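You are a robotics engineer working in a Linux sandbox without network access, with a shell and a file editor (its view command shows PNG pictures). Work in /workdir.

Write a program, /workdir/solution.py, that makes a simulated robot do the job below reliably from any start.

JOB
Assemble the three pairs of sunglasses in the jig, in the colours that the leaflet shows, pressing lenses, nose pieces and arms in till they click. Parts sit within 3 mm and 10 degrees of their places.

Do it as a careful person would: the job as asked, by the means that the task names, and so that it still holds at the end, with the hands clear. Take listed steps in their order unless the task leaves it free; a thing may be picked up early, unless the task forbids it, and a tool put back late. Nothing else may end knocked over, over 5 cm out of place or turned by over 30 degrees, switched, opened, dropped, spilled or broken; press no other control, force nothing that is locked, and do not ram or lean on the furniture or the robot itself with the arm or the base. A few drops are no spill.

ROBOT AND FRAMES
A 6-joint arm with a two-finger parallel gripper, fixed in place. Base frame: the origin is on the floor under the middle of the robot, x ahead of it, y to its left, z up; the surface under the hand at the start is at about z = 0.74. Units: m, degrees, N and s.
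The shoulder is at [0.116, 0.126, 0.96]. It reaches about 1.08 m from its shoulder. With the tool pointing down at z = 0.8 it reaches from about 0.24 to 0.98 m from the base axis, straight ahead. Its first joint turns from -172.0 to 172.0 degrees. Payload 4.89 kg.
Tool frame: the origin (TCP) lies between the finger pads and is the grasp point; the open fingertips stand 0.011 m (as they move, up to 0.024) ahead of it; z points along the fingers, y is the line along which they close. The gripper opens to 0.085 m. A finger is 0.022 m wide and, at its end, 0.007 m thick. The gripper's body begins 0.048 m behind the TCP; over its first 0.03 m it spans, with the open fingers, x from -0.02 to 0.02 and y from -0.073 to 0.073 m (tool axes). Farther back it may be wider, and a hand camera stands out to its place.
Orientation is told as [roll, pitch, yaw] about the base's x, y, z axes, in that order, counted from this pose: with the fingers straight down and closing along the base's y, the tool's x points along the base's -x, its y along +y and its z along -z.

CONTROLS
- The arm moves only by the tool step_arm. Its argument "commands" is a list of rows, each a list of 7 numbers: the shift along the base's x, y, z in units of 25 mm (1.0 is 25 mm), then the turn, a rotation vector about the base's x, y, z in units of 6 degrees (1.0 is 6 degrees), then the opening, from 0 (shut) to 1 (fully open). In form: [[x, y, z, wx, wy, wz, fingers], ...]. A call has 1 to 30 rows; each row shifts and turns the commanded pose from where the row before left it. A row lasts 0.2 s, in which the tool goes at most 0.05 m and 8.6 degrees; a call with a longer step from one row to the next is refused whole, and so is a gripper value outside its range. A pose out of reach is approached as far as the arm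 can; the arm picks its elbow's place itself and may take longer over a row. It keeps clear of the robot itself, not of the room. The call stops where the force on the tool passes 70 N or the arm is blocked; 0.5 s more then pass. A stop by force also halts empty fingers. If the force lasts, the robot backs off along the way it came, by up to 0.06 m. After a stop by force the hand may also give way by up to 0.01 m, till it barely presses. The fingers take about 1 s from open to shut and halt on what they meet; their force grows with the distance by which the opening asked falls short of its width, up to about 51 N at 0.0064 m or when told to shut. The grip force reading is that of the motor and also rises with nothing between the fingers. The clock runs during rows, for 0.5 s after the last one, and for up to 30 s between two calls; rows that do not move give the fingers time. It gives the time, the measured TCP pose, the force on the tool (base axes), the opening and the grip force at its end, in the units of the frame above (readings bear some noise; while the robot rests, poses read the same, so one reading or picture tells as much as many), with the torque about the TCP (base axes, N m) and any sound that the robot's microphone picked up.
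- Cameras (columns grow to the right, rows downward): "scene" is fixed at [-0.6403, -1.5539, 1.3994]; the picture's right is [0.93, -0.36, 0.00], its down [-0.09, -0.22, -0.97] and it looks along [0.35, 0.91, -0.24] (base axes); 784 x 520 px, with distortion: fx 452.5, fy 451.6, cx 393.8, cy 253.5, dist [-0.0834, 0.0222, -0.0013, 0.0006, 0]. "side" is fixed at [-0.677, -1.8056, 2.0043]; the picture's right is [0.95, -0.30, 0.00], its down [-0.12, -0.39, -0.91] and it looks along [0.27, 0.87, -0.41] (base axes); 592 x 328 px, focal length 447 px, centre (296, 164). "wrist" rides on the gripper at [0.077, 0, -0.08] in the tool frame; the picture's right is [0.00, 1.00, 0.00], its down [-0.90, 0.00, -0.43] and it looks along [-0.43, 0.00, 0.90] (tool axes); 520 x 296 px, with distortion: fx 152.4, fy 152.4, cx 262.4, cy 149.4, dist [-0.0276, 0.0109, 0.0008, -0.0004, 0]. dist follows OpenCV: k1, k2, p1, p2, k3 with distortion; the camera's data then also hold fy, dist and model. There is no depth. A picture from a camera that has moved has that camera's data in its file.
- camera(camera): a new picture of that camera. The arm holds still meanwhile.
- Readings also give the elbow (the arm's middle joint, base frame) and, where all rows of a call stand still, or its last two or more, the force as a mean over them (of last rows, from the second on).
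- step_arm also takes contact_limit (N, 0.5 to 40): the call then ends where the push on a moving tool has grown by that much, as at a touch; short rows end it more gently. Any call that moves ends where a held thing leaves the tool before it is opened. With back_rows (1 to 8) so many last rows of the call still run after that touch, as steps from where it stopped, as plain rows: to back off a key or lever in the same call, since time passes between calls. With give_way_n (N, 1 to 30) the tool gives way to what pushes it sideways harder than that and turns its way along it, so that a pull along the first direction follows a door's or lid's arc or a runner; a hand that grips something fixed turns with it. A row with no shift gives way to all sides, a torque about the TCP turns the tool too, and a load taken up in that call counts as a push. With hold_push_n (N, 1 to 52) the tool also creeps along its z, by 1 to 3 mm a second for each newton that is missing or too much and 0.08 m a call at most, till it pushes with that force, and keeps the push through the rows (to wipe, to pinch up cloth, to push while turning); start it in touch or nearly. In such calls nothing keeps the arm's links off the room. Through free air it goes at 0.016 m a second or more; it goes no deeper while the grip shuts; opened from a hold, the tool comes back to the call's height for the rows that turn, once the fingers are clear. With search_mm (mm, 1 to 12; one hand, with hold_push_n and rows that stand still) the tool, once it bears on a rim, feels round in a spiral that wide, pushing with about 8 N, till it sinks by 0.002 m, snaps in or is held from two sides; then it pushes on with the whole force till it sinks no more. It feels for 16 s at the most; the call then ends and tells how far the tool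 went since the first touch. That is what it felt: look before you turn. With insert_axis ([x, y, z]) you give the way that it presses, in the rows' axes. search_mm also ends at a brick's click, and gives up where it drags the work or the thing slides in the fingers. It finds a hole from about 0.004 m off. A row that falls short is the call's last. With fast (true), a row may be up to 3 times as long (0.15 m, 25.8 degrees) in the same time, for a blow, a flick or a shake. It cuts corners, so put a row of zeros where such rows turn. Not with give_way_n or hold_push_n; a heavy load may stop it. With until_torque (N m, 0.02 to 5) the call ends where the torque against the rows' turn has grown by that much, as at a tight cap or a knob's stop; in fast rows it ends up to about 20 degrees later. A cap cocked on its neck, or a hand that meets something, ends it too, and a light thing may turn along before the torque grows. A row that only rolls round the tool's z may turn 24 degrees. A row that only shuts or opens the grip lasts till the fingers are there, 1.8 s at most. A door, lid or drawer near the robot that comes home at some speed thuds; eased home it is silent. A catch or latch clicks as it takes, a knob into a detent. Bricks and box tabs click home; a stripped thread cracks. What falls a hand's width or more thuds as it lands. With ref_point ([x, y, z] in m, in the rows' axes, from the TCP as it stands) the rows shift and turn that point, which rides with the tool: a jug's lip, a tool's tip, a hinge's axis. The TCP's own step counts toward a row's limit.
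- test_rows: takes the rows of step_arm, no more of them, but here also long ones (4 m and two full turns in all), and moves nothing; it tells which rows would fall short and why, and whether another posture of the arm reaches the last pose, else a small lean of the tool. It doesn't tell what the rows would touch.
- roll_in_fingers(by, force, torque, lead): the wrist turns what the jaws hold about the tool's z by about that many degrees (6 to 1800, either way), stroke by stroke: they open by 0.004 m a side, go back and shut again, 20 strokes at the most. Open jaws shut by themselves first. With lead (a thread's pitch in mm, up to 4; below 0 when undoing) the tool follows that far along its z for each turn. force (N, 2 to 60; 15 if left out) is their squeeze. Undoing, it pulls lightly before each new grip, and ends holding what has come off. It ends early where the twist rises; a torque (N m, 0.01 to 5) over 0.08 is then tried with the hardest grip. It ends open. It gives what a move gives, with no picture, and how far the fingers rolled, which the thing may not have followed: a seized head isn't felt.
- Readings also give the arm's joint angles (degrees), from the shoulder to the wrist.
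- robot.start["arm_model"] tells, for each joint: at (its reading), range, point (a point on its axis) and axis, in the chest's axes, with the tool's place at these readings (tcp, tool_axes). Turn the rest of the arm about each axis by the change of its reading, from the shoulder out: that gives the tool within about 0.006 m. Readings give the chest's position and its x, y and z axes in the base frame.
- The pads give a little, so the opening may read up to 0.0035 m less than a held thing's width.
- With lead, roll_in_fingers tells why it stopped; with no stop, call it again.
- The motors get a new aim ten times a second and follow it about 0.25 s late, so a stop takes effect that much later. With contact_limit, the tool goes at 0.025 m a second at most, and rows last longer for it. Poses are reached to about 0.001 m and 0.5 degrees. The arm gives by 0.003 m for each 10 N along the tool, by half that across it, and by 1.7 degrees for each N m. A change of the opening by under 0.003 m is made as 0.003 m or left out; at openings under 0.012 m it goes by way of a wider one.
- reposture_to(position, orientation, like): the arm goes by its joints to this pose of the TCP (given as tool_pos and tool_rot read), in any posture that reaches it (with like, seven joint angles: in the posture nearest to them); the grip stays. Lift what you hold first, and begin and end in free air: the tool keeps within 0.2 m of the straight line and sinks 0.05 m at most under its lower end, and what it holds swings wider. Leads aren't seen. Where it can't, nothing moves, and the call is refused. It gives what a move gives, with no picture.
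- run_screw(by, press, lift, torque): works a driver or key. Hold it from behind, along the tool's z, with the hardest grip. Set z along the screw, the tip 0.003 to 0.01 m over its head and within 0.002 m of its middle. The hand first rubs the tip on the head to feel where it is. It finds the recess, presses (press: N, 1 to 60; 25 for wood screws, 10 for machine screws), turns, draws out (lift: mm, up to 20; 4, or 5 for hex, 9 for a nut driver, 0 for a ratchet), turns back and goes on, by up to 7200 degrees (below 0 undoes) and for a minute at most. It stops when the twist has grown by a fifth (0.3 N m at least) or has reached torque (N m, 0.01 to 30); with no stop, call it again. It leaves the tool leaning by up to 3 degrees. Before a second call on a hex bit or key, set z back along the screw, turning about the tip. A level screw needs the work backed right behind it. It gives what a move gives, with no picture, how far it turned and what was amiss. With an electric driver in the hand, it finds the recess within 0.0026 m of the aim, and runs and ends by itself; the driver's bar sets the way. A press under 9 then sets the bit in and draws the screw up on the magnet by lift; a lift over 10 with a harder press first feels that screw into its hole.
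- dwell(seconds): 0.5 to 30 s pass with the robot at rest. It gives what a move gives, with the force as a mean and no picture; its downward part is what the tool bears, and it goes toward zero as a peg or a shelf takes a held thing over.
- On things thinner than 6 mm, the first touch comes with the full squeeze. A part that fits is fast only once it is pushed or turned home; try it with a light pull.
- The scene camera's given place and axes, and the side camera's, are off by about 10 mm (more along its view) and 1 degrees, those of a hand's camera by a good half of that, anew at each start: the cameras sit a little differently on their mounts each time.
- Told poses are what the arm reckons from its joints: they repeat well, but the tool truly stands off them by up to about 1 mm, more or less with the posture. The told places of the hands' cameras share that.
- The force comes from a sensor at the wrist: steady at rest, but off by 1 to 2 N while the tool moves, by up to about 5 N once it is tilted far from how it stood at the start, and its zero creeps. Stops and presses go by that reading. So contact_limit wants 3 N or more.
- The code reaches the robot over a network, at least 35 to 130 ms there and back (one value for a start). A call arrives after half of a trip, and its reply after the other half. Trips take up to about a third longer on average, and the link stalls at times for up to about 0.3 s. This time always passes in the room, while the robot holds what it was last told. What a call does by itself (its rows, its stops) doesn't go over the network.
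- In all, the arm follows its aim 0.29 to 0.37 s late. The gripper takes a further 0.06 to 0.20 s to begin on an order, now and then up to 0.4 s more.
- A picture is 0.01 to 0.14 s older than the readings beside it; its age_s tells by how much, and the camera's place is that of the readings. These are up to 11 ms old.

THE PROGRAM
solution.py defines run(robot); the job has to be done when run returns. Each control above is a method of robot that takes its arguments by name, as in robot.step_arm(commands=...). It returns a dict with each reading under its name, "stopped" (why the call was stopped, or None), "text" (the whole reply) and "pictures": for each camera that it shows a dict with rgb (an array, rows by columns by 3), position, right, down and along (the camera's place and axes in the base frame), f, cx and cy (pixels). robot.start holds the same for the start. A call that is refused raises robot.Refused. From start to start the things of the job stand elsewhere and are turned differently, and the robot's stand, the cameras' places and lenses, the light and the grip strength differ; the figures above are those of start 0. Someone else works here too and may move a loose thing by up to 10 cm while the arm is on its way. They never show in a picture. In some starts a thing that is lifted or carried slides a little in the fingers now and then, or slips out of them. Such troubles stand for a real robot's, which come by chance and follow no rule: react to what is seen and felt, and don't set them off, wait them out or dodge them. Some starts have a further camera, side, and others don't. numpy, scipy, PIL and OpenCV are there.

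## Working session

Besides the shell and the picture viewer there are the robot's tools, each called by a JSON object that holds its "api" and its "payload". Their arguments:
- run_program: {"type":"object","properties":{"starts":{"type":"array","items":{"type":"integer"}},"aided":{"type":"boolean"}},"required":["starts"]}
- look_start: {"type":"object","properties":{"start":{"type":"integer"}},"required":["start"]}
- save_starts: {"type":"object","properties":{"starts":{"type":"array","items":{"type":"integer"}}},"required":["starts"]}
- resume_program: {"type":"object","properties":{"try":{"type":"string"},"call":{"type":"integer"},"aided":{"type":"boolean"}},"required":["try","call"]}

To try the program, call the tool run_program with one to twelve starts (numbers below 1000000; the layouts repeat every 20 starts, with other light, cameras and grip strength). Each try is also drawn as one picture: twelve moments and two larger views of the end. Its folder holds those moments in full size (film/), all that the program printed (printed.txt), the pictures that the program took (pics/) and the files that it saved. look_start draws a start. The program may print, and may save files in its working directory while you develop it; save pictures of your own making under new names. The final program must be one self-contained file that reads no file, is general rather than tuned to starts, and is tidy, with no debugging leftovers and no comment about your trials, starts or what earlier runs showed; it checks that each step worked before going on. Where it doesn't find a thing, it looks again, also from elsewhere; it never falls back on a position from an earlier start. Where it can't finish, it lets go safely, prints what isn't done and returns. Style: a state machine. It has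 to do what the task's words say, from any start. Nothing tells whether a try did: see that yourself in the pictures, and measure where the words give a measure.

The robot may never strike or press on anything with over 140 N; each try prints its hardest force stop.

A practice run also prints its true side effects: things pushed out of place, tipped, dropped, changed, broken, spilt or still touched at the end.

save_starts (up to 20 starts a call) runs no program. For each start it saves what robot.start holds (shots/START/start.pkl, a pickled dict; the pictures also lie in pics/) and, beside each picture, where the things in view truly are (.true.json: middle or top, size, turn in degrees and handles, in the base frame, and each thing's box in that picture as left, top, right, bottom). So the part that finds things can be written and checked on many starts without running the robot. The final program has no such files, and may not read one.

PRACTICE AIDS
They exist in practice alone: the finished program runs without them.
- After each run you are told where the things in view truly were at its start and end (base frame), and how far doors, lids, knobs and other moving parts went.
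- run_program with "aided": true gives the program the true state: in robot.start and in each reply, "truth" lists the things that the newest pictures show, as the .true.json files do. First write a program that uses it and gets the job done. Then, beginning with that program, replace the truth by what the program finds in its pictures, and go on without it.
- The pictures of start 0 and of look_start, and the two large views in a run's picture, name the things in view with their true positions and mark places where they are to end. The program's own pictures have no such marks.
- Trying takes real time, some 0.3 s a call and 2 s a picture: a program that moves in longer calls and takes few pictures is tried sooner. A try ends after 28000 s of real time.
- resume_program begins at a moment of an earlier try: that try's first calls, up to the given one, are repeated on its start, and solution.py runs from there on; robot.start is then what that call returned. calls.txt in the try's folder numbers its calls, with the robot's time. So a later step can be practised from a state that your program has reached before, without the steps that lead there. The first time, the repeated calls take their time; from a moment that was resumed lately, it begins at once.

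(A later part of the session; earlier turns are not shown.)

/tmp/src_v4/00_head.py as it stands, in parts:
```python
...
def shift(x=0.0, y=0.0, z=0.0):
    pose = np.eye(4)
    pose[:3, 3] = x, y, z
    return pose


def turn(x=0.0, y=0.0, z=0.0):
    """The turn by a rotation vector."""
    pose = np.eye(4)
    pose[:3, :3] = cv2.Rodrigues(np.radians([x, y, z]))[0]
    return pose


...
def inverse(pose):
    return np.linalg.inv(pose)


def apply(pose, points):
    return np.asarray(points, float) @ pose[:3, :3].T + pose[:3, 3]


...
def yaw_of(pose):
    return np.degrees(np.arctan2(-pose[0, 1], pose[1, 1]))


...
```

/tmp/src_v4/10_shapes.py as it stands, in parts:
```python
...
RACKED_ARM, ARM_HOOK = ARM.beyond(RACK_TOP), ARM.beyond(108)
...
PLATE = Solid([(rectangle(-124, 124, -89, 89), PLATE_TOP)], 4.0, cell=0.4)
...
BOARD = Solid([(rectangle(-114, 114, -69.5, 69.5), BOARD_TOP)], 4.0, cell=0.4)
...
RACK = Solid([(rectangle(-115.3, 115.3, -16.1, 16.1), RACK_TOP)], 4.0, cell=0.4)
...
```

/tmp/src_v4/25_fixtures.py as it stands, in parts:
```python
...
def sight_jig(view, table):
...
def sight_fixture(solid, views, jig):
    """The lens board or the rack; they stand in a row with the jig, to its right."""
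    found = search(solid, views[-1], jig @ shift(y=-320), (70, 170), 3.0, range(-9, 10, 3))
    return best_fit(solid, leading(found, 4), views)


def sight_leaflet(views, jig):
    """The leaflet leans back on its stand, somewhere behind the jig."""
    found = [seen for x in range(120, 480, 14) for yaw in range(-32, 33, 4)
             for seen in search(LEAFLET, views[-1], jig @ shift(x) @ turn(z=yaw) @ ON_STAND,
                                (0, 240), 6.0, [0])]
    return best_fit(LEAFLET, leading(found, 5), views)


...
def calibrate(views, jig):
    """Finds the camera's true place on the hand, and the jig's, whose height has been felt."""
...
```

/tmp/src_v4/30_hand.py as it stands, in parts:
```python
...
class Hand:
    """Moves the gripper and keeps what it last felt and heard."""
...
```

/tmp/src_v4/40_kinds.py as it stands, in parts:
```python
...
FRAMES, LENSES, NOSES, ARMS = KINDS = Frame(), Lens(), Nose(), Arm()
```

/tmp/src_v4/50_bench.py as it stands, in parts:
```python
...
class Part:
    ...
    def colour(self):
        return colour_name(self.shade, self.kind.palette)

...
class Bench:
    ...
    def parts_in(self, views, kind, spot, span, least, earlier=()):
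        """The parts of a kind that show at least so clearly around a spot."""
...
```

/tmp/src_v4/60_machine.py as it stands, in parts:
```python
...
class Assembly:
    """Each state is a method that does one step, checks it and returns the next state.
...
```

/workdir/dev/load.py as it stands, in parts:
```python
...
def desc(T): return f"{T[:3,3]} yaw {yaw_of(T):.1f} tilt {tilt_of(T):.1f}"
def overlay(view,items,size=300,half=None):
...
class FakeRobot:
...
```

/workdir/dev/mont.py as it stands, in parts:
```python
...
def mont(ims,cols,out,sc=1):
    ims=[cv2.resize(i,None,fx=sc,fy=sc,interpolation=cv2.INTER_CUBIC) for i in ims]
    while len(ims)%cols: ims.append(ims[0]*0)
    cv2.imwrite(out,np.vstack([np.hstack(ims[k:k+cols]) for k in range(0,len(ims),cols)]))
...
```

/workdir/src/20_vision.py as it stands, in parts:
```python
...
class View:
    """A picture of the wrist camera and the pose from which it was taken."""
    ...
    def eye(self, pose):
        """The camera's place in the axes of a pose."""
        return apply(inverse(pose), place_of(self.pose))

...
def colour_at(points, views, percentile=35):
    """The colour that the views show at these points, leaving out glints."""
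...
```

```bash
cd /workdir && cat dev/dbg.py dev/x5.py; cat dev/mont.py; ls runs/059_start218/pics/*_wrist.png | wc -l; ls runs/059_start777007/pics/*_wrist.png | wc -l; cat runs/059_start218/pics/003_wrist.json
```

```text
# ======== development hooks
import pickle as _pk, time as _time
np.set_printoptions(precision=1, suppress=True, linewidth=170)
_LOG = None
_SHOTS = []
def log(*a):
    global _LOG
    if _LOG is None: _LOG = open('log.txt', 'w')
    print(*a, file=_LOG, flush=True)
def desc(T): return f"{T[:3,3]} y{yaw_of(T):.1f} t{tilt_of(T):.1f}"
def _view(self, tag=''):
    import sys
    r = self.robot.camera(camera="wrist"); pic = r["pictures"]["wrist"]; self.listen(r); 'heard' in r['text'] and log('   !! camera', re.findall("heard:.*", r["text"]))
    tag = tag or '/'.join(sys._getframe(k).f_code.co_name for k in (3, 2, 1))
    self.truth = r.get('truth')
    with open(f'shots{len(_SHOTS) // 50:02d}.pk', 'ab') as f:
        _pk.dump(dict(tag=tag, pic=pic, p=self.pose[:3, 3] / 1000, R=self.pose[:3, :3], opening=self.opening / 1000, truth=self.truth, corr=self.correction), f)
    _SHOTS.append(tag)
    v = View(pic, self.pose, self.opening, self.correction); v.n = len(_SHOTS) - 1
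    return v
Hand.view = _view
import sys as _sys
_A = [None]
def _tr(pose, name):
    T = [t for t in (getattr(_A[0].hand, 'truth', None) or []) if name in t['name']]
    if not T: return ''
    c = apply(pose, {'nose': [0, -7, 4.5], 'frame': [0, 0, 6.5], 'arm': [8.4, 68.3, 0]}.get(name, [0, 0, 0]))
    t = min(T, key=lambda t: np.linalg.norm(np.array(t['centre']) * 1000 - c))
    return f"| true-est {np.array(t['centre']) * 1000 - c} y{t['yaw']} t{t['tilt']}"
_NAMES = {id(FRAME): 'frame', id(LENS): 'lens', id(NOSE): 'nose', id(ARM): 'arm', id(LOCATORS): 'loc'}
_fit = fit
def fit(solid, guess, views, *a, **k):
    s = _fit(solid, guess, views, *a, **k); who = _sys._getframe(1).f_code.co_name
    if who in ('pick', 'sight_held', 'align', 'press', 'check', '<genexpr>', 'review', 'sight_frame'):
        n = _NAMES.get(id(solid), 'arm'); U = inverse(UPRIGHT) if n == 'arm' else np.eye(4)
        log(f"   fit {who} {n} #{views[-1].n} q{s.quality:.2f} {desc(s.pose @ U)} d{(s.pose - guess)[:3, 3]} r{turn_between(guess, s.pose)}", _tr(s.pose, n))
    return s
def _wrap(cls, name, after):
    f = getattr(cls, name)
    def g(self, *a, **k):
        r = f(self, *a, **k); after(self, r, *a); return r
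    setattr(cls, name, g)
def _miss():
    A = _A[0]
    if not A.task or A.seat is None: return ''
    goal = A.frame_pose() @ A.seat
    return f"miss {((A.hand.pose @ (A.held if A.held is not None else shift(z=23.9))) - goal)[:3, 3]}"
_wrap(Hand, 'feel', lambda h, r, *a: log('   feel', r, desc(h.pose), h.force, _miss()))
_wrap(Hand, 'push', lambda h, r, *a: log('   push', a, r, desc(h.pose), 'peak', h.peak, _miss(), setattr(h, 'peak', np.zeros(3)) or ''))
_wrap(Hand, 'grip', lambda h, r, *a: h.squeeze > 3 and log(f'   grip {h.asked:.1f} -> {h.opening:.1f} {h.squeeze}N', desc(h.pose), h.force))
def _read(h, r, reply):
    h.t = reply['t']; h.calls = getattr(h, 'calls', -1) + 1
    if h.force[2] > getattr(h, 'peak', -np.ones(3) * 99)[2]: h.peak = h.force
    for l in reply['text'].split('\n'):
        if l.startswith('heard') or (l.startswith('stopped') and "row's line" not in l): log('   !!', l[:90], desc(h.pose), h.force, h.opening)
_wrap(Hand, 'read', _read)
_wrap(Bench, 'look_for', lambda b, r, kind, spot, span, *a: log(f'   look #{len(_SHOTS) - 1}', kind.name, spot, span, *[f"\n      {p.colour()} {p.shade * 10} q{p.quality:.2f} {desc(p.pose)} {_tr(p.pose, kind.name.split()[0])}" for p in r]))
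class _Count:
    def __init__(self, robot): self.r, self.n = robot, 0
    def __getattr__(self, k):
        a = getattr(self.r, k)
        if k not in ('step_arm', 'camera', 'test_rows', 'dwell'): return a
        def g(**kw):
            self.n += 1; return a(**kw)
        return g
RESUME, MAXFAIL, MAXT = None, 20, 3500
def _dump(A, state):
    b, h = A.bench, A.hand
    ix = lambda l, x: None if x is None or x not in l else l.index(x)
    d = dict(call=A.robot.n, state=state.__name__,
             bench={k: v for k, v in vars(b).items() if k not in ('hand', 'parts')},
             hand={k: getattr(h, k) for k in ('aim', 'asked', 'mount', 'correction', 'clicked')},
             parts=[dict(vars(p), kind=KINDS.index(p.kind)) for p in b.parts], tasks=[dict(vars(t), kind=KINDS.index(t.kind), fitted=None) for t in A.tasks],
             frames={k: ix(b.parts, p) for k, p in A.frames.items()}, part=ix(b.parts, A.part), task=ix(A.tasks, A.task), grip=A.grip and vars(A.grip),
             own={k: v for k, v in vars(A).items() if v is None or isinstance(v, (np.ndarray, int, float, bool, np.generic))})
    with open('states.pk', 'ab') as f: _pk.dump(d, f)
def _restore(A, run, call):
    with open(f'/workdir/runs/{run}/states.pk', 'rb') as f:
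        d = _pk.load(f)
        while d['call'] != call: d = _pk.load(f)
    vars(A).update(d['own']); vars(A.bench).update(d['bench']); vars(A.hand).update(d['hand'])
    P = A.bench.parts = [_part(p) for p in d['parts']]
    A.tasks = [Task(**dict(t, kind=KINDS[t['kind']], fitted=_fitted(t, P, A.bench))) for t in d['tasks']]
    A.frames = {k: P[i] for k, i in d['frames'].items()}
    A.part = None if d['part'] is None else P[d['part']]; A.task = None if d['task'] is None else A.tasks[d['task']]
    A.grip = d['grip'] and Grip(**d['grip']); A.robot.n = call
    return getattr(A, d['state'])
def _begin(self):
    _A[0] = self
    self.robot = self.hand.robot = _Count(self.robot)
    return _restore(self, *RESUME) if RESUME else self.survey
def _run(self, state=None, until=None):
    state = state or _begin(self)
    while state:
        if self.hand.t > MAXT: break
        if until and state.__name__ in until: return state
        t0 = _time.process_time(); log(f"[{self.hand.t:.0f}s c{self.robot.n}] {state.__name__} {self.task or ''}"); _dump(self, state)
        try:
            was = state; state = state()
            if was == self.plan and state == self.pick: g = self.grip; log('   grip', desc(g.tool), g.width, g.opening, round(g.cost, 1), g.direct, g.grounded, 'take', desc(self.part.pose @ g.tool))
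            if was == self.review: g = self.frame_pose() @ self.seat; log('   lies', f'#{len(_SHOTS) - 1}', (self.part.pose - g)[:2, 3], round(wrapped(yaw_of(self.part.pose) - yaw_of(g)), 1), _tr(self.part.pose, self.part.kind.name.split()[0]))
            if was == self.take_stock: log('   edge', self.bench.left_edge - self.bench.jig[1, 3], desc(self.bench.leaflet), desc(self.bench.board), desc(self.bench.jig))
        except (Setback, self.robot.Refused) as trouble:
            print(f"{self.hand.t:.0f}s {state.__name__} {self.task or 'getting ready'}: {str(trouble)[:70]}"); log('   SETBACK', trouble)
            self.failed, state = state, self.finish if state == self.recover else self.recover
            _A.append(1)
            if len(_A) > MAXFAIL: break
        if _time.process_time() - t0 > 8: log('   cpu', round(_time.process_time() - t0))
    _pk.dump(dict(jig=self.bench.jig, leaflet=self.bench.leaflet, board=self.bench.board, rack=self.bench.rack, corr=self.hand.correction, grey=self.bench.grey), open('bench.pk', 'wb'))
    self.hand.view('end')
Assembly.run = _run
def _part(p):
    p = dict(p, kind=KINDS[p['kind']])
    if 'colour' in p: p['shade'] = np.array(p['kind'].palette.get(p.pop('colour'), (1, 1, 1)))
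    p.pop('sure', 0)
    return Part(**p)
def _fitted(t, P, b):
    return min((p for p in P if p.kind is KINDS[t['kind']]), key=lambda p: apart(p.pose, b.jig @ NESTS[t['nest']] @ t['seat'])) if t['done'] else None
RESUME = ('056_start138', 912)
import sys,pickle,cv2,numpy as np
def mont(ims,cols,out,sc=1):
    ims=[cv2.resize(i,None,fx=sc,fy=sc,interpolation=cv2.INTER_CUBIC) for i in ims]
    while len(ims)%cols: ims.append(ims[0]*0)
    cv2.imwrite(out,np.vstack([np.hstack(ims[k:k+cols]) for k in range(0,len(ims),cols)]))
if __name__=='__main__':
    S=pickle.load(open(sys.argv[1]+'/shots.pkl','rb'))
    idx=eval(sys.argv[2]); ims=[]
    for i in idx:
        im=S[i]['pic']['rgb'][...,::-1].copy(); cv2.putText(im,f"{i} {S[i]['tag']}",(3,12),0,0.4,(255,0,255),1); ims.append(im)
    mont(ims,int(sys.argv[3]),sys.argv[5] if len(sys.argv)>5 else 'v/a.png',float(sys.argv[4]))
229
455
{"position": [0.4845, -0.0478, 1.0996], "right": [0.0027, 1.0, -0.002], "down": [0.9025, -0.0015, 0.4307], "along": [0.4307, -0.0029, -0.9025], "f": 152.4, "cx": 262.4, "cy": 149.4, "fy": 152.4, "dist": [-0.0276, 0.0109, 0.0008, -0.0004, 0], "model": "radial", "age_s": 0.107}
```

View /workdir/runs/059_start218/film.png

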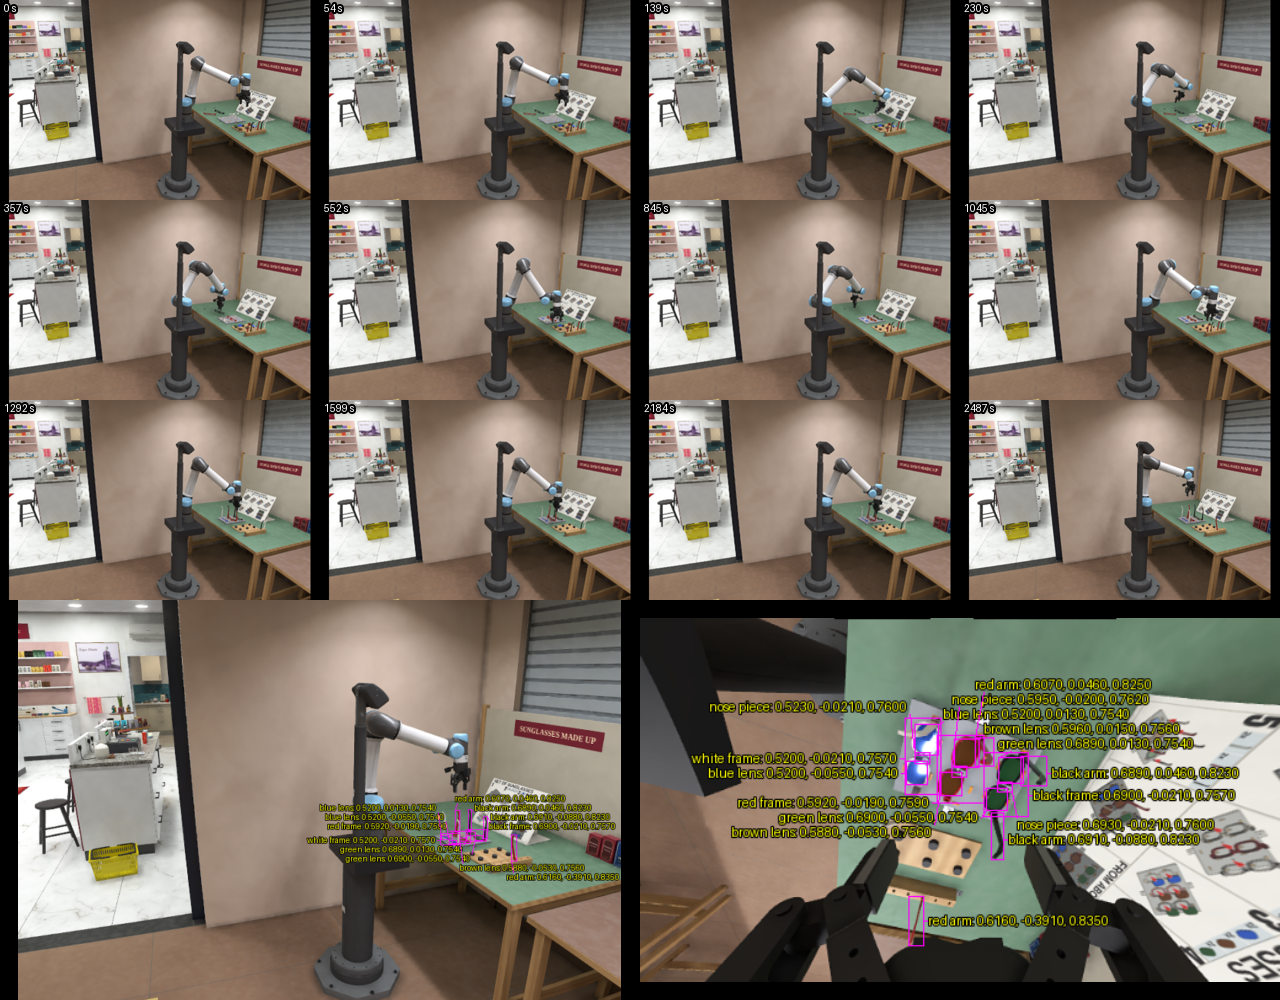

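```bash
cd /workdir && export PYTHONPATH=$PYTHONPATH:dev:. && cat > dev/pics.py <<'P'
import sys,glob,cv2,numpy as np,json
from mont import mont
run,a,b=sys.argv[1],int(sys.argv[2]),int(sys.argv[3])
cols=int(sys.argv[4]) if len(sys.argv)>4 else 6
sc=float(sys.argv[5]) if len(sys.argv)>5 else 1
out=sys.argv[6] if len(sys.argv)>6 else 'v/a.png'
T={int(l.split()[0]):l.split()[1] for l in open(f'runs/{run}/calls.txt') if l[0].isdigit()}
ims=[]
for f in sorted(glob.glob(f'runs/{run}/pics/*_wrist.png'),key=lambda s:int(s.split('/')[-1].split('_')[0])):
    n=int(f.split('/')[-1].split('_')[0])
    if a<=n<=b:
        im=cv2.imread(f)[30:270,140:380].copy(); cv2.putText(im,f"{n}",(3,12),0,0.45,(0,255,255),1); ims.append(im)
print(len(ims)); mont(ims,cols,out,sc)
P
ls runs/059_start218/pics/*_wrist.png | sed 's/.*\///; s/_wrist.png//' | sort -n | tr '\n' ' '; echo;  ls runs/059_start777007/pics/*_wrist.png | sed 's/.*\///; s/_wrist.png//' | sort -n | tr '\n' ' '; python dev/pics.py 059_start218 630 1200 7 1
```

```text
000 003 008 010 013 015 018 020 023 031 033 035 038 040 044 046 050 053 057 061 065 068 072 076 079 083 086 088 090 093 095 099 102 106 109 112 114 117 119 121 124 127 130 134 138 141 145 148 152 155 158 162 165 168 172 176 179 182 185 189 194 197 209 212 216 219 222 228 232 244 247 250 253 257 266 269 273 276 279 282 285 289 292 297 300 312 315 318 322 325 332 342 356 360 363 366 373 380 395 399 402 405 412 428 442 446 449 452 459 468 485 488 491 494 502 508 523 527 530 533 546 549 553 556 563 572 589 592 595 599 605 609 627 630 633 637 650 653 656 659 665 669 697 700 703 707 712 716 733 735 748 751 767 769 782 785 801 803 816 819 843 846 859 862 980 983 1007 1014 1017 1020 1023 1026 1029 1032 1035 1039 1051 1054 1057 1060 1068 1079 1081 1093 1096 1189 1192 1311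 1314 1322 1324 1336 1339 1432 1435 1462 1465 1474 1476 1488 1491 1519 1522 1551 1554 1563 1565 1577 1580 1608 1611 1639 1642 1650 1652 1664 1667 1693 1696 1726 1728 1741 1746 1805 1807 1819 1822 1835 1837 
000 003 008 010 013 015 018 020 023 031 033 035 038 040 044 046 050 052 056 059 063 066 069 071 073 076 078 082 085 089 093 096 100 105 108 111 114 117 121 124 128 130 133 137 140 144 147 151 154 158 161 165 168 172 176 179 184 187 190 193 198 201 205 208 211 214 218 221 224 228 231 234 237 241 244 247 250 254 257 260 263 267 270 273 277 279 281 283 285 287 290 294 297 300 303 306 310 313 316 319 322 328 334 337 340 344 347 350 353 356 360 372 375 379 382 387 390 402 405 408 411 414 419 422 434 437 440 444 448 453 457 467 470 473 477 480 487 499 517 520 523 526 533 543 559 562 565 569 581 584 587 590 602 605 608 611 614 617 620 623 626 629 633 636 639 648 651 654 657 666 669 672 677 680 683 686 689 692 695 698 701 705 708 711 714 717 719 721 723 726 729 732 735 738 741 745 748 751 754 757 760 763 766 769 772 775 780 783 786 790 793 797 800 804 807 811 815 818 821 824 827 830 833 836 839 842 845 848 851 854 858 861 864 867 870 873 876 879 882 885 888 891 894 897 900 903 907 910 913 916 919 922 925 928 931 934 937 940 943 946 951 954 957 960 963 966 969 973 976 979 982 985 989 992 995 998 1001 1004 1008 1011 1015 1018 1021 1024 1027 1030 1033 1036 1039 1042 1044 1046 1049 1052 1055 1058 1061 1065 1068 1071 1074 1077 1080 1083 1088 1091 1094 1097 1100 1103 1106 1109 1112 1120 1124 1127 1130 1138 1141 1144 1147 1155 1158 1161 1164 1172 1175 1179 1182 1190 1193 1196 1199 1207 1210 1213 1216 1224 1227 1230 1237 1240 1243 1246 1249 1252 1255 1258 1261 1269 1272 1275 1278 1286 1289 1292 1295 1304 1308 1311 1316 1319 1322 1325 1332 1338 1352 1355 1358 1361 1374 1377 1380 1383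 1390 1396 1415 1419 1422 1425 1437 1440 1443 1447 1454 1472 1487 1490 1493 1496 1501 1505 1524 1527 1530 1534 1539 1543 1561 1564 1567 1571 1576 1580 1594 1596 1610 1613 1616 1619 1622 1625 1628 1631 1634 1646 1649 1652 1655 1665 1668 1671 1674 1677 1680 1683 1686 1689 1697 1707 1709 1721 1724 1740 1742 1754 1757 1835 1837 1850 1853 1868 1870 1882 1885 1900 1902 1914 1917 1943 1945 1957 1960 1976 1978 54
```

View /workdir/v/a.png

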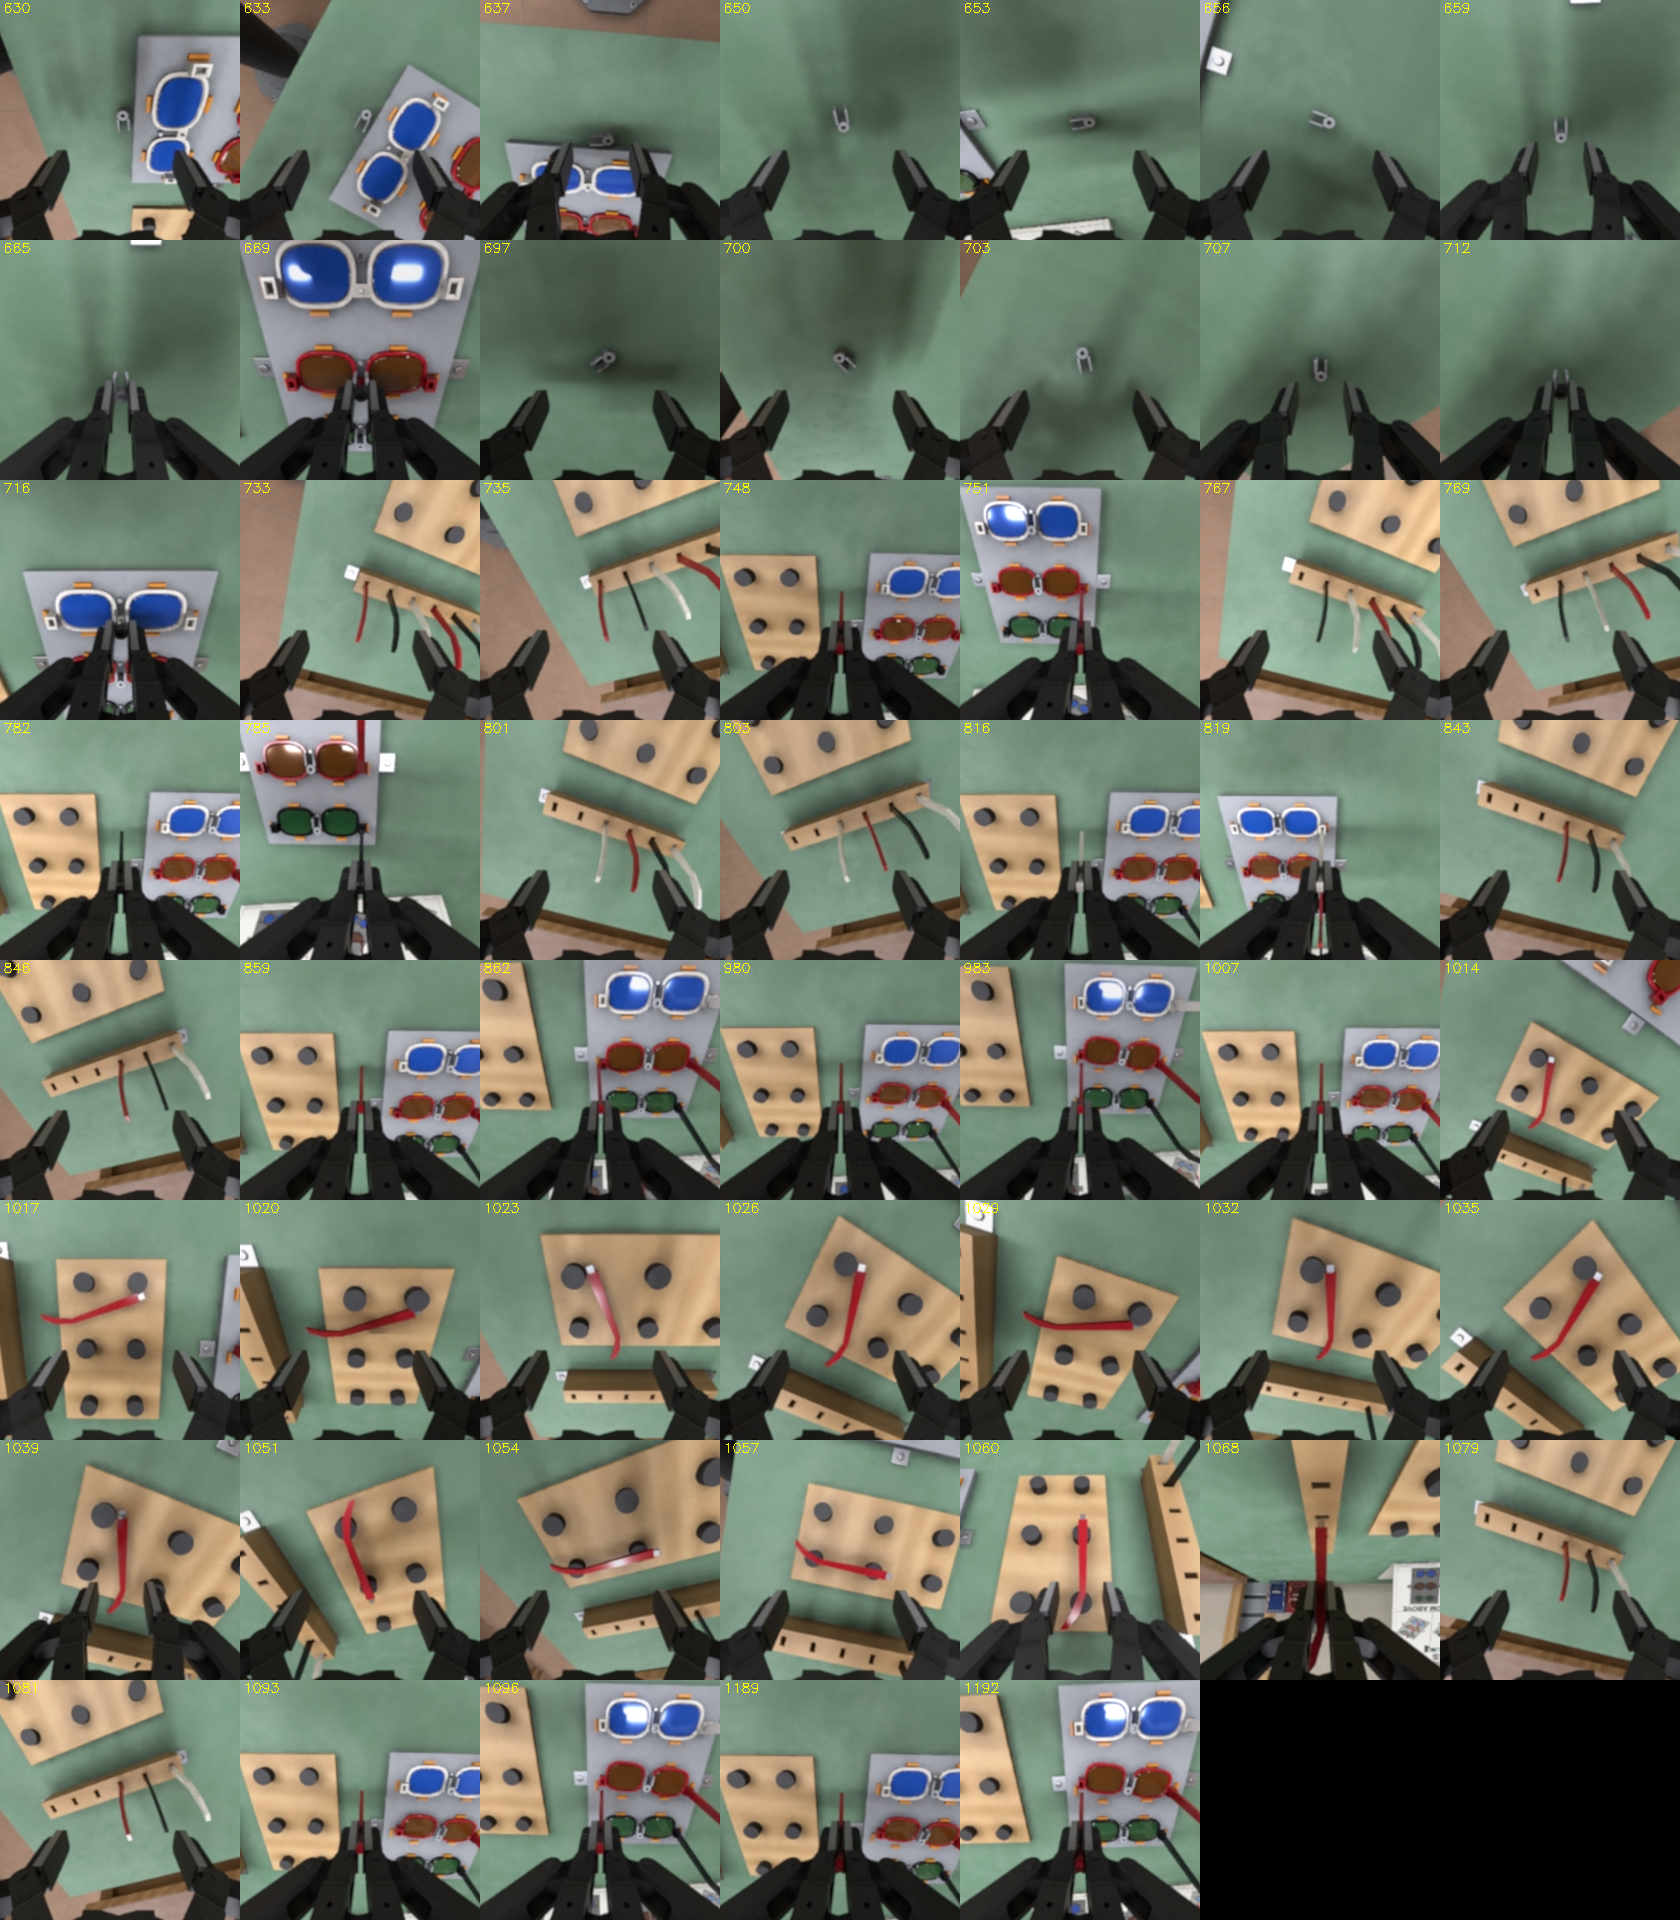

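```bash
cd /workdir && export PYTHONPATH=$PYTHONPATH:dev:. && python - <<'P'
import cv2
from mont import mont
ims=[]
for n in (751,859,862,980,983,1096,1192,1314):
    im=cv2.imread(f'runs/059_start218/pics/{n:03d}_wrist.png')[90:190,230:350].copy()
    im=cv2.resize(im,None,fx=3.5,fy=3.5,interpolation=cv2.INTER_CUBIC);cv2.putText(im,f"{n}",(3,12),0,0.45,(0,255,255),1); ims.append(im)
mont(ims,4,'v/a.png')
P
python dev/pics.py 059_start777007 340 700 9 0.8 v/b.png; sed -n 855,1010p runs/059_start218/calls.txt | awk '{printf "%s:%s ", $1,$2}'; for n in 751 859 862 980 983 1096; do cut -c1-140 runs/059_start218/pics/${n}_wrist.json; echo; done
```

```text
76
855:1290.7 856:1291.6 857:1292.5 858:1293.4 859:1294.3 860:1296.2 861:1297.0 862:1297.9 863:1298.8 864:1299.7 865:1300.6 866:1301.5 867:1302.4 868:1304.3 869:1305.2 870:1306.1 871:1307.0 872:1307.9 873:1308.8 874:1309.7 875:1310.5 876:1312.3 877:1313.2 878:1314.1 879:1315.0 880:1315.9 881:1316.8 882:1317.6 883:1318.5 884:1319.4 885:1321.3 886:1322.2 887:1323.1 888:1324.0 889:1324.9 890:1325.8 891:1326.9 892:1327.7 893:1329.6 894:1330.5 895:1331.4 896:1332.3 897:1333.2 898:1334.1 899:1335.0 900:1335.9 901:1337.9 902:1338.8 903:1339.7 904:1340.6 905:1341.5 906:1342.4 907:1343.2 908:1344.2 909:1346.1 910:1347.0 911:1347.8 912:1348.7 913:1349.6 914:1350.5 915:1351.6 916:1353.0 917:1353.9 918:1355.0 919:1356.1 920:1356.2 921:1357.2 922:1358.6 923:1358.7 924:1359.6 925:1363.6 926:1364.5 927:1365.4 928:1366.3 929:1367.2 930:1368.1 931:1369.0 932:1369.9 933:1370.8 934:1371.7 935:1372.5 936:1373.4 937:1374.3 938:1375.2 939:1376.1 940:1377.2 941:1378.2 942:1379.5 943:1380.4 944:1383.3 945:1384.4 946:1384.5 947:1385.6 948:1387.2 949:1388.5 950:1390.0 951:1393.9 952:1395.2 953:1395.3 954:1398.1 955:1399.0 956:1399.1 957:1405.5 958:1406.4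 959:1406.5 960:1407.5 961:1411.0 962:1411.1 963:1413.1 964:1414.0 965:1414.1 966:1422.6 967:1423.5 968:1423.6 969:1424.5 970:1428.0 971:1428.1 972:1430.0 973:1430.9 974:1431.0 975:1438.1 976:1439.0 977:1439.1 978:1440.6 979:1446.3 980:1447.8 981:1449.3 982:1450.3 983:1454.4 984:1459.8 985:1461.1 986:1462.6 987:1464.4 988:1470.1 989:1470.2 990:1471.1 991:1474.6 992:1474.7 993:1475.6 994:1477.9 995:1478.0 996:1488.5 997:1489.6 998:1489.7 999:1491.2 1000:1497.1 1001:1498.6 1002:1500.1 1003:1502.2 1004:1508.5 1005:1509.5 1006:1509.6 1007:1510.8 1008:1511.7 1009:1512.8 1010:1517.8 {"position": [0.5316, 0.0461, 0.9697], "right": [-0.0125, 0.9999, -0.0009], "down": [0.8988, 0.0116, 0.4382], "along": [0.4382, 0.0047, -0.8

{"position": [0.4595, -0.1463, 0.9567], "right": [-0.0083, 0.9999, 0.0031], "down": [0.9019, 0.0062, 0.4318], "along": [0.4318, 0.0064, -0.9

{"position": [0.5296, -0.0839, 0.9657], "right": [0.0017, 0.9999, -0.016], "down": [0.8709, 0.0063, 0.4914], "along": [0.4914, -0.0148, -0.8

{"position": [0.4511, -0.1467, 0.9722], "right": [-0.0026, 0.9999, 0.0129], "down": [0.8721, -0.004, 0.4894], "along": [0.4894, 0.0125, -0.8

{"position": [0.5356, -0.0883, 0.9884], "right": [-0.0191, 0.9997, 0.0128], "down": [0.8914, 0.0113, 0.453], "along": [0.4527, 0.0201, -0.89

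{"position": [0.5375, -0.0875, 0.9696], "right": [-0.0167, 0.9998, -0.0011], "down": [0.9018, 0.0155, 0.4318], "along": [0.4318, 0.0062, -0.
```

View /workdir/v/a.png

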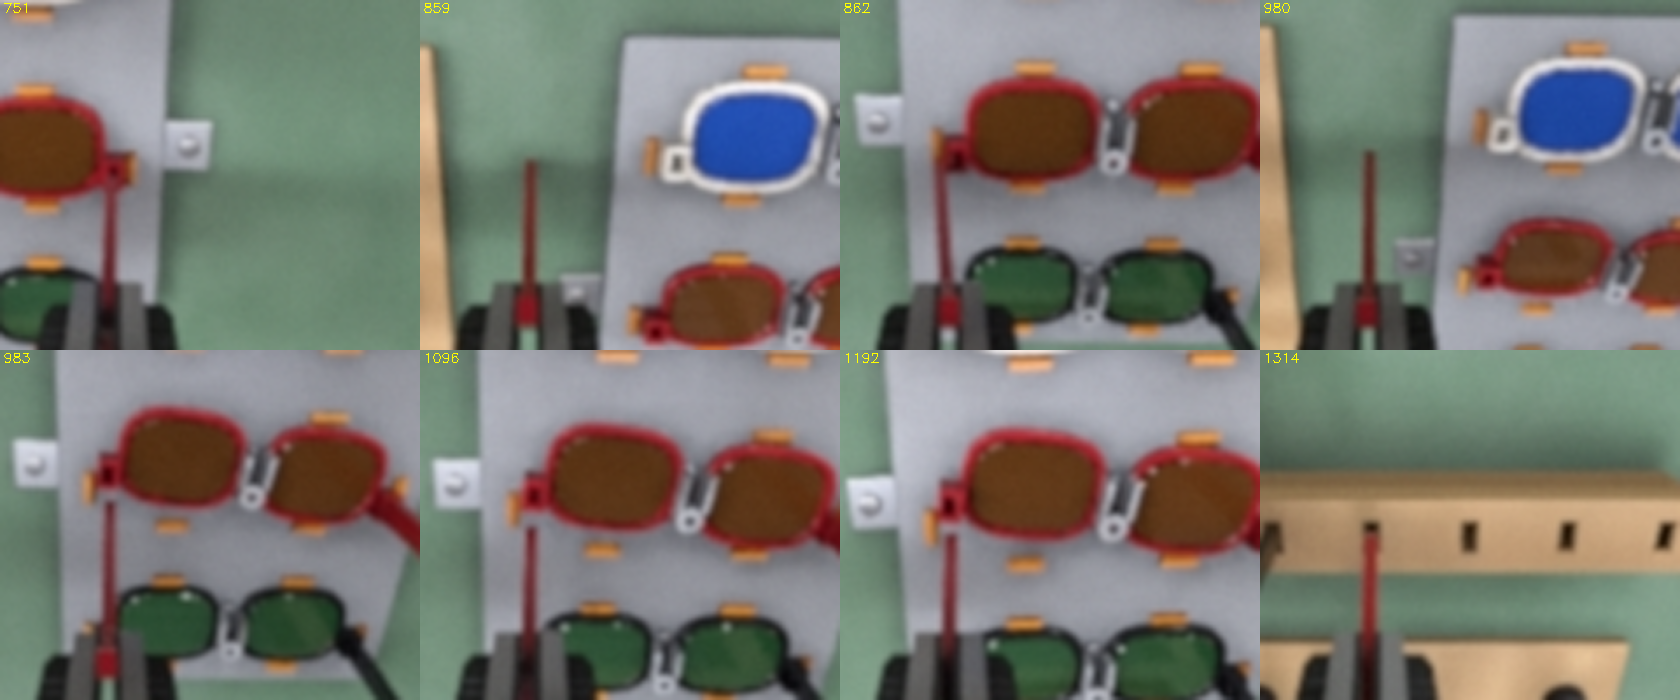

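View /workdir/v/b.png

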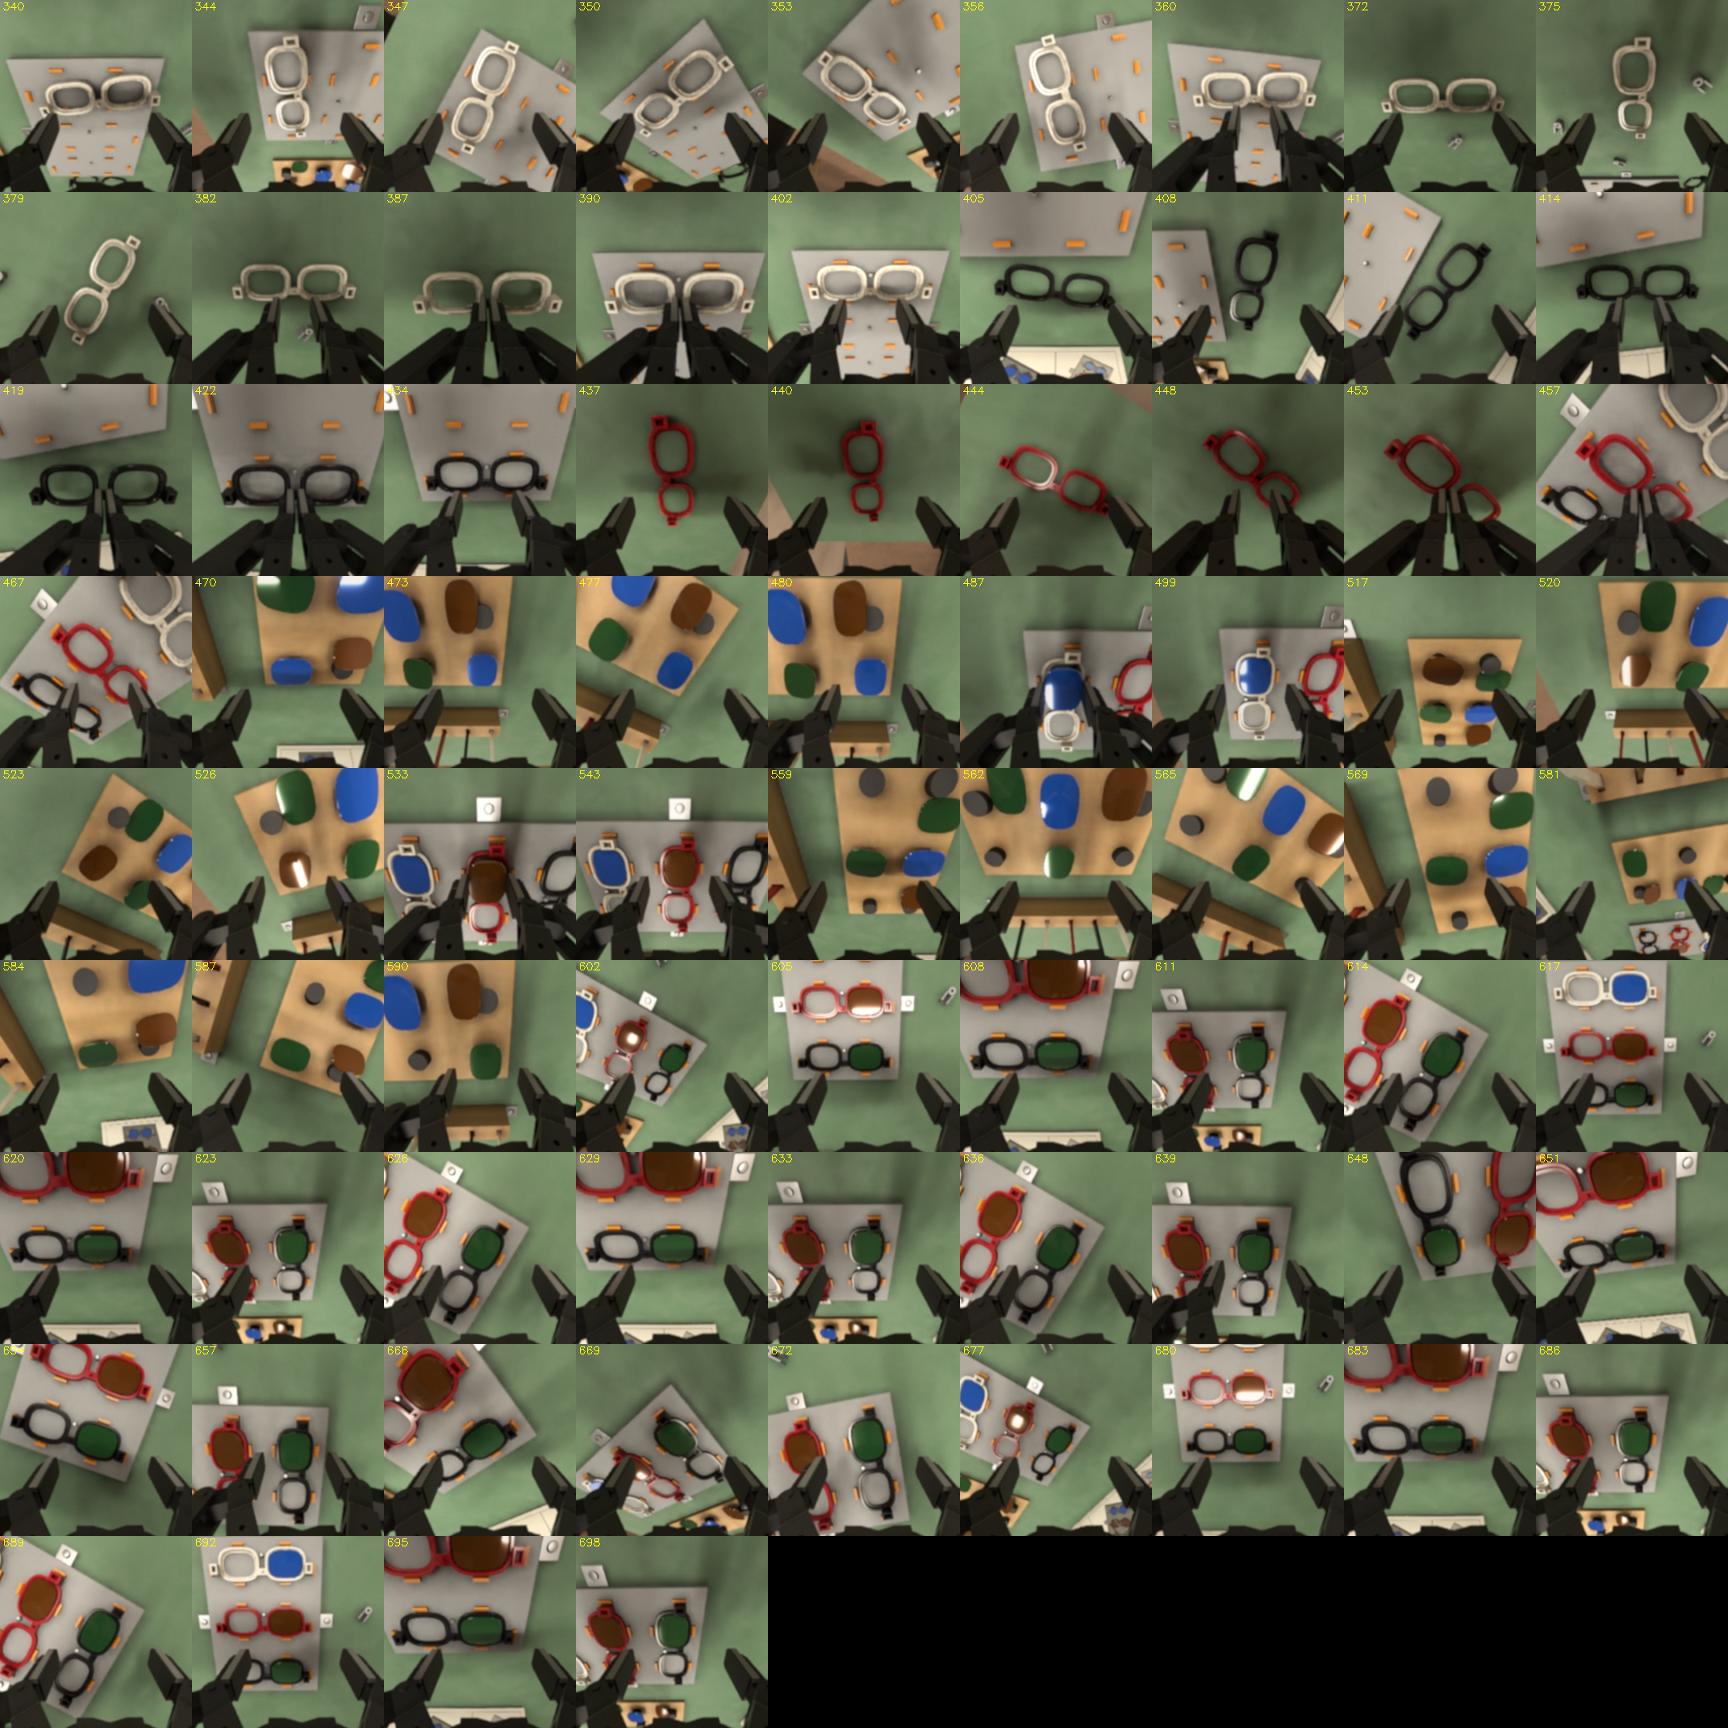

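```bash
cd /workdir && export OMP_NUM_THREADS=1 OPENBLAS_NUM_THREADS=1 PYTHONPATH=$PYTHONPATH:dev:. && cat > dev/plain.py <<'P'
from load import *
import json
_s=pickle.load(open('/workdir/shots/0/start.pkl','rb'))
_h=Hand(FakeRobot(0)); _v=View(_s['pictures']['wrist'],_h.pose,85,np.eye(4)); MOUNT=inverse(_h.pose)@_v.told
def pv(run,n,opening=85,corr=np.eye(4)):
    pic=json.load(open(f'/workdir/runs/{run}/pics/{n:03d}_wrist.json')); pic['rgb']=cv2.imread(f'/workdir/runs/{run}/pics/{n:03d}_wrist.png')[...,::-1]
    v=View(pic,np.eye(4),opening,corr); v=View(pic,v.told@inverse(MOUNT),opening,corr); v.n=n; v.tag=''; return v
def nums(run): return sorted(int(f.split('/')[-1].split('_')[0]) for f in glob.glob(f'/workdir/runs/{run}/pics/*_wrist.png'))
def setup(run):
    N=nums(run); seen=sight_jig(pv(run,N[1]),740); jig=shift(*seen.pose[:2,3],740)@turn(z=yaw_of(seen.pose))
    V=[pv(run,n) for n in N[2:9]]; corr,seen=calibrate(V,jig)
    A=Assembly(FakeRobot(int(run.split('start')[1]))); b=A.bench; b.jig=seen.pose; A.hand.correction=corr; A.hand.mount=MOUNT@corr
    b.grey=colour_at(apply(b.jig,PLATE.body),V)
    V=[pv(run,n,85,corr) for n in N[9:14]]
    b.leaflet,b.board,b.rack=[s.pose for s in (sight_leaflet(V[1::-1],b.jig),sight_fixture(BOARD,V[3:],b.jig),sight_fixture(RACK,V[3:],b.jig))]
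    return A
P
python - <<'P'
from plain import *
run='059_start218'
A=setup(run); b=A.bench; corr=A.hand.correction
print(desc(b.jig),desc(b.rack))
ims=[]
for pair in ((733,735),(767,769),(801,803),(843,846),(1079,1081)):
    V=[pv(run,n,85,corr) for n in pair]
    parts=b.parts_in(V,ARMS,apply(b.rack,[0,0,80]),130,0.6)
    print(pair)
    for p in sorted(parts,key=lambda p:p.pose[0,3]): print('  ',p.colour(),round(p.quality,2),p.pose[:3,3],'axis',np.degrees(p.pose[:2,1]),'hook',p.pose[0,0].round(1))
    p=min(parts,key=lambda p:p.pose[0,3])
    ims+=[overlay(v,[(RACKED_ARM,p.pose)],300) for v in V]
mont(ims,6,'v/a.png')
for n in (748,751,782,785,816,819,859,862,980,983,1007,1093,1096,1189,1192):
    v=pv(run,n,3,corr); print(n,v.tool[:3,3],np.degrees(v.tool[:2,2]))
P
```

```text
[605.48 -20.35 740.  ] yaw -0.0 tilt 0.0 [ 599.83 -401.91  740.  ] yaw -0.2 tilt 0.0
(733, 735)
   red 0.74 [ 499.58 -400.99  745.01] axis [ 0.1  -1.84] hook -0.0
   black 0.92 [ 540.04 -401.13  745.01] axis [ 0.1  -2.03] hook -0.0
   white 0.8 [ 579.85 -401.23  745.01] axis [ 0.45 -1.84] hook -0.0
   red 0.88 [ 620.   -401.19  745.01] axis [ 0.09 -1.59] hook -0.0
   black 0.85 [ 659.97 -401.25  745.01] axis [ 0.22 -1.71] hook -0.0
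   white 0.98 [ 699.93 -401.41  745.01] axis [ 0.24 -1.64] hook -0.0
(767, 769)
   black 0.71 [ 539.66 -401.13  745.01] axis [ 0.13 -1.73] hook -0.0
   white 0.79 [ 579.68 -401.26  745.01] axis [ 0.18 -1.05] hook -0.0
   red 0.9 [ 619.9  -401.24  745.01] axis [ 0.02 -1.5 ] hook -0.0
   black 0.87 [ 659.95 -401.31  745.01] axis [ 0.12 -1.61] hook -0.0
   white 0.99 [ 699.87 -401.45  745.01] axis [-0.06 -1.33] hook -0.0
(801, 803)
   white 0.73 [ 579.68 -401.3   745.01] axis [ 0.21 -1.3 ] hook -0.0
   red 0.91 [ 620.06 -401.29  745.01] axis [ 0.08 -1.62] hook -0.0
   black 0.91 [ 659.92 -401.35  745.01] axis [ 0.06 -1.67] hook -0.0
   white 0.98 [ 699.93 -401.39  745.01] axis [ 0.06 -1.51] hook -0.0
(843, 846)
   red 0.8 [ 619.72 -401.27  745.01] axis [ 0.14 -1.62] hook -0.0
   black 0.91 [ 660.08 -401.4   745.01] axis [ 0.11 -1.63] hook -0.0
   white 0.91 [ 699.84 -401.49  745.01] axis [ 0.14 -1.46] hook -0.0
(1079, 1081)
   red 0.83 [ 619.14 -401.28  745.03] axis [ 1.91 -0.2 ] hook -0.0
   black 0.91 [ 660.13 -401.39  745.01] axis [ 0.21 -1.99] hook -0.0
   white 0.91 [ 699.88 -401.49  745.01] axis [ 0.43 -1.86] hook -0.0
748 [ 530.72 -148.36  877.4 ] [ 0.38 -0.2 ]
751 [607.65  46.1  890.73] [ 0.4  -0.17]
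782 [ 532.65 -147.67  876.92] [ 0.39 -0.36]
785 [694.86  46.78 889.97] [-0.18 -0.03]
816 [ 532.61 -147.86  877.  ] [ 0.22 -0.5 ]
819 [526.14  46.69 890.08] [-0.55 -0.25]
859 [ 534.99 -146.31  877.19] [-0.01  0.05]
862 [610.25 -86.11 891.46] [ 3.84 -1.05]
980 [ 531.58 -146.41  897.75] [3.7  0.62]
983 [612.93 -86.71 910.69] [1.33 0.63]
1007 [ 532.84 -147.24  897.29] [1.19 0.9 ]
1093 [ 533.33 -147.84  877.13] [-0.05 -0.21]
1096 [612.99 -87.21 890.09] [-0.01 -0.19]
1189 [ 533.15 -147.41  866.17] [-0.25 -0.01]
1192 [608.01 -86.63 879.25] [ 0.57 -0.09]
```

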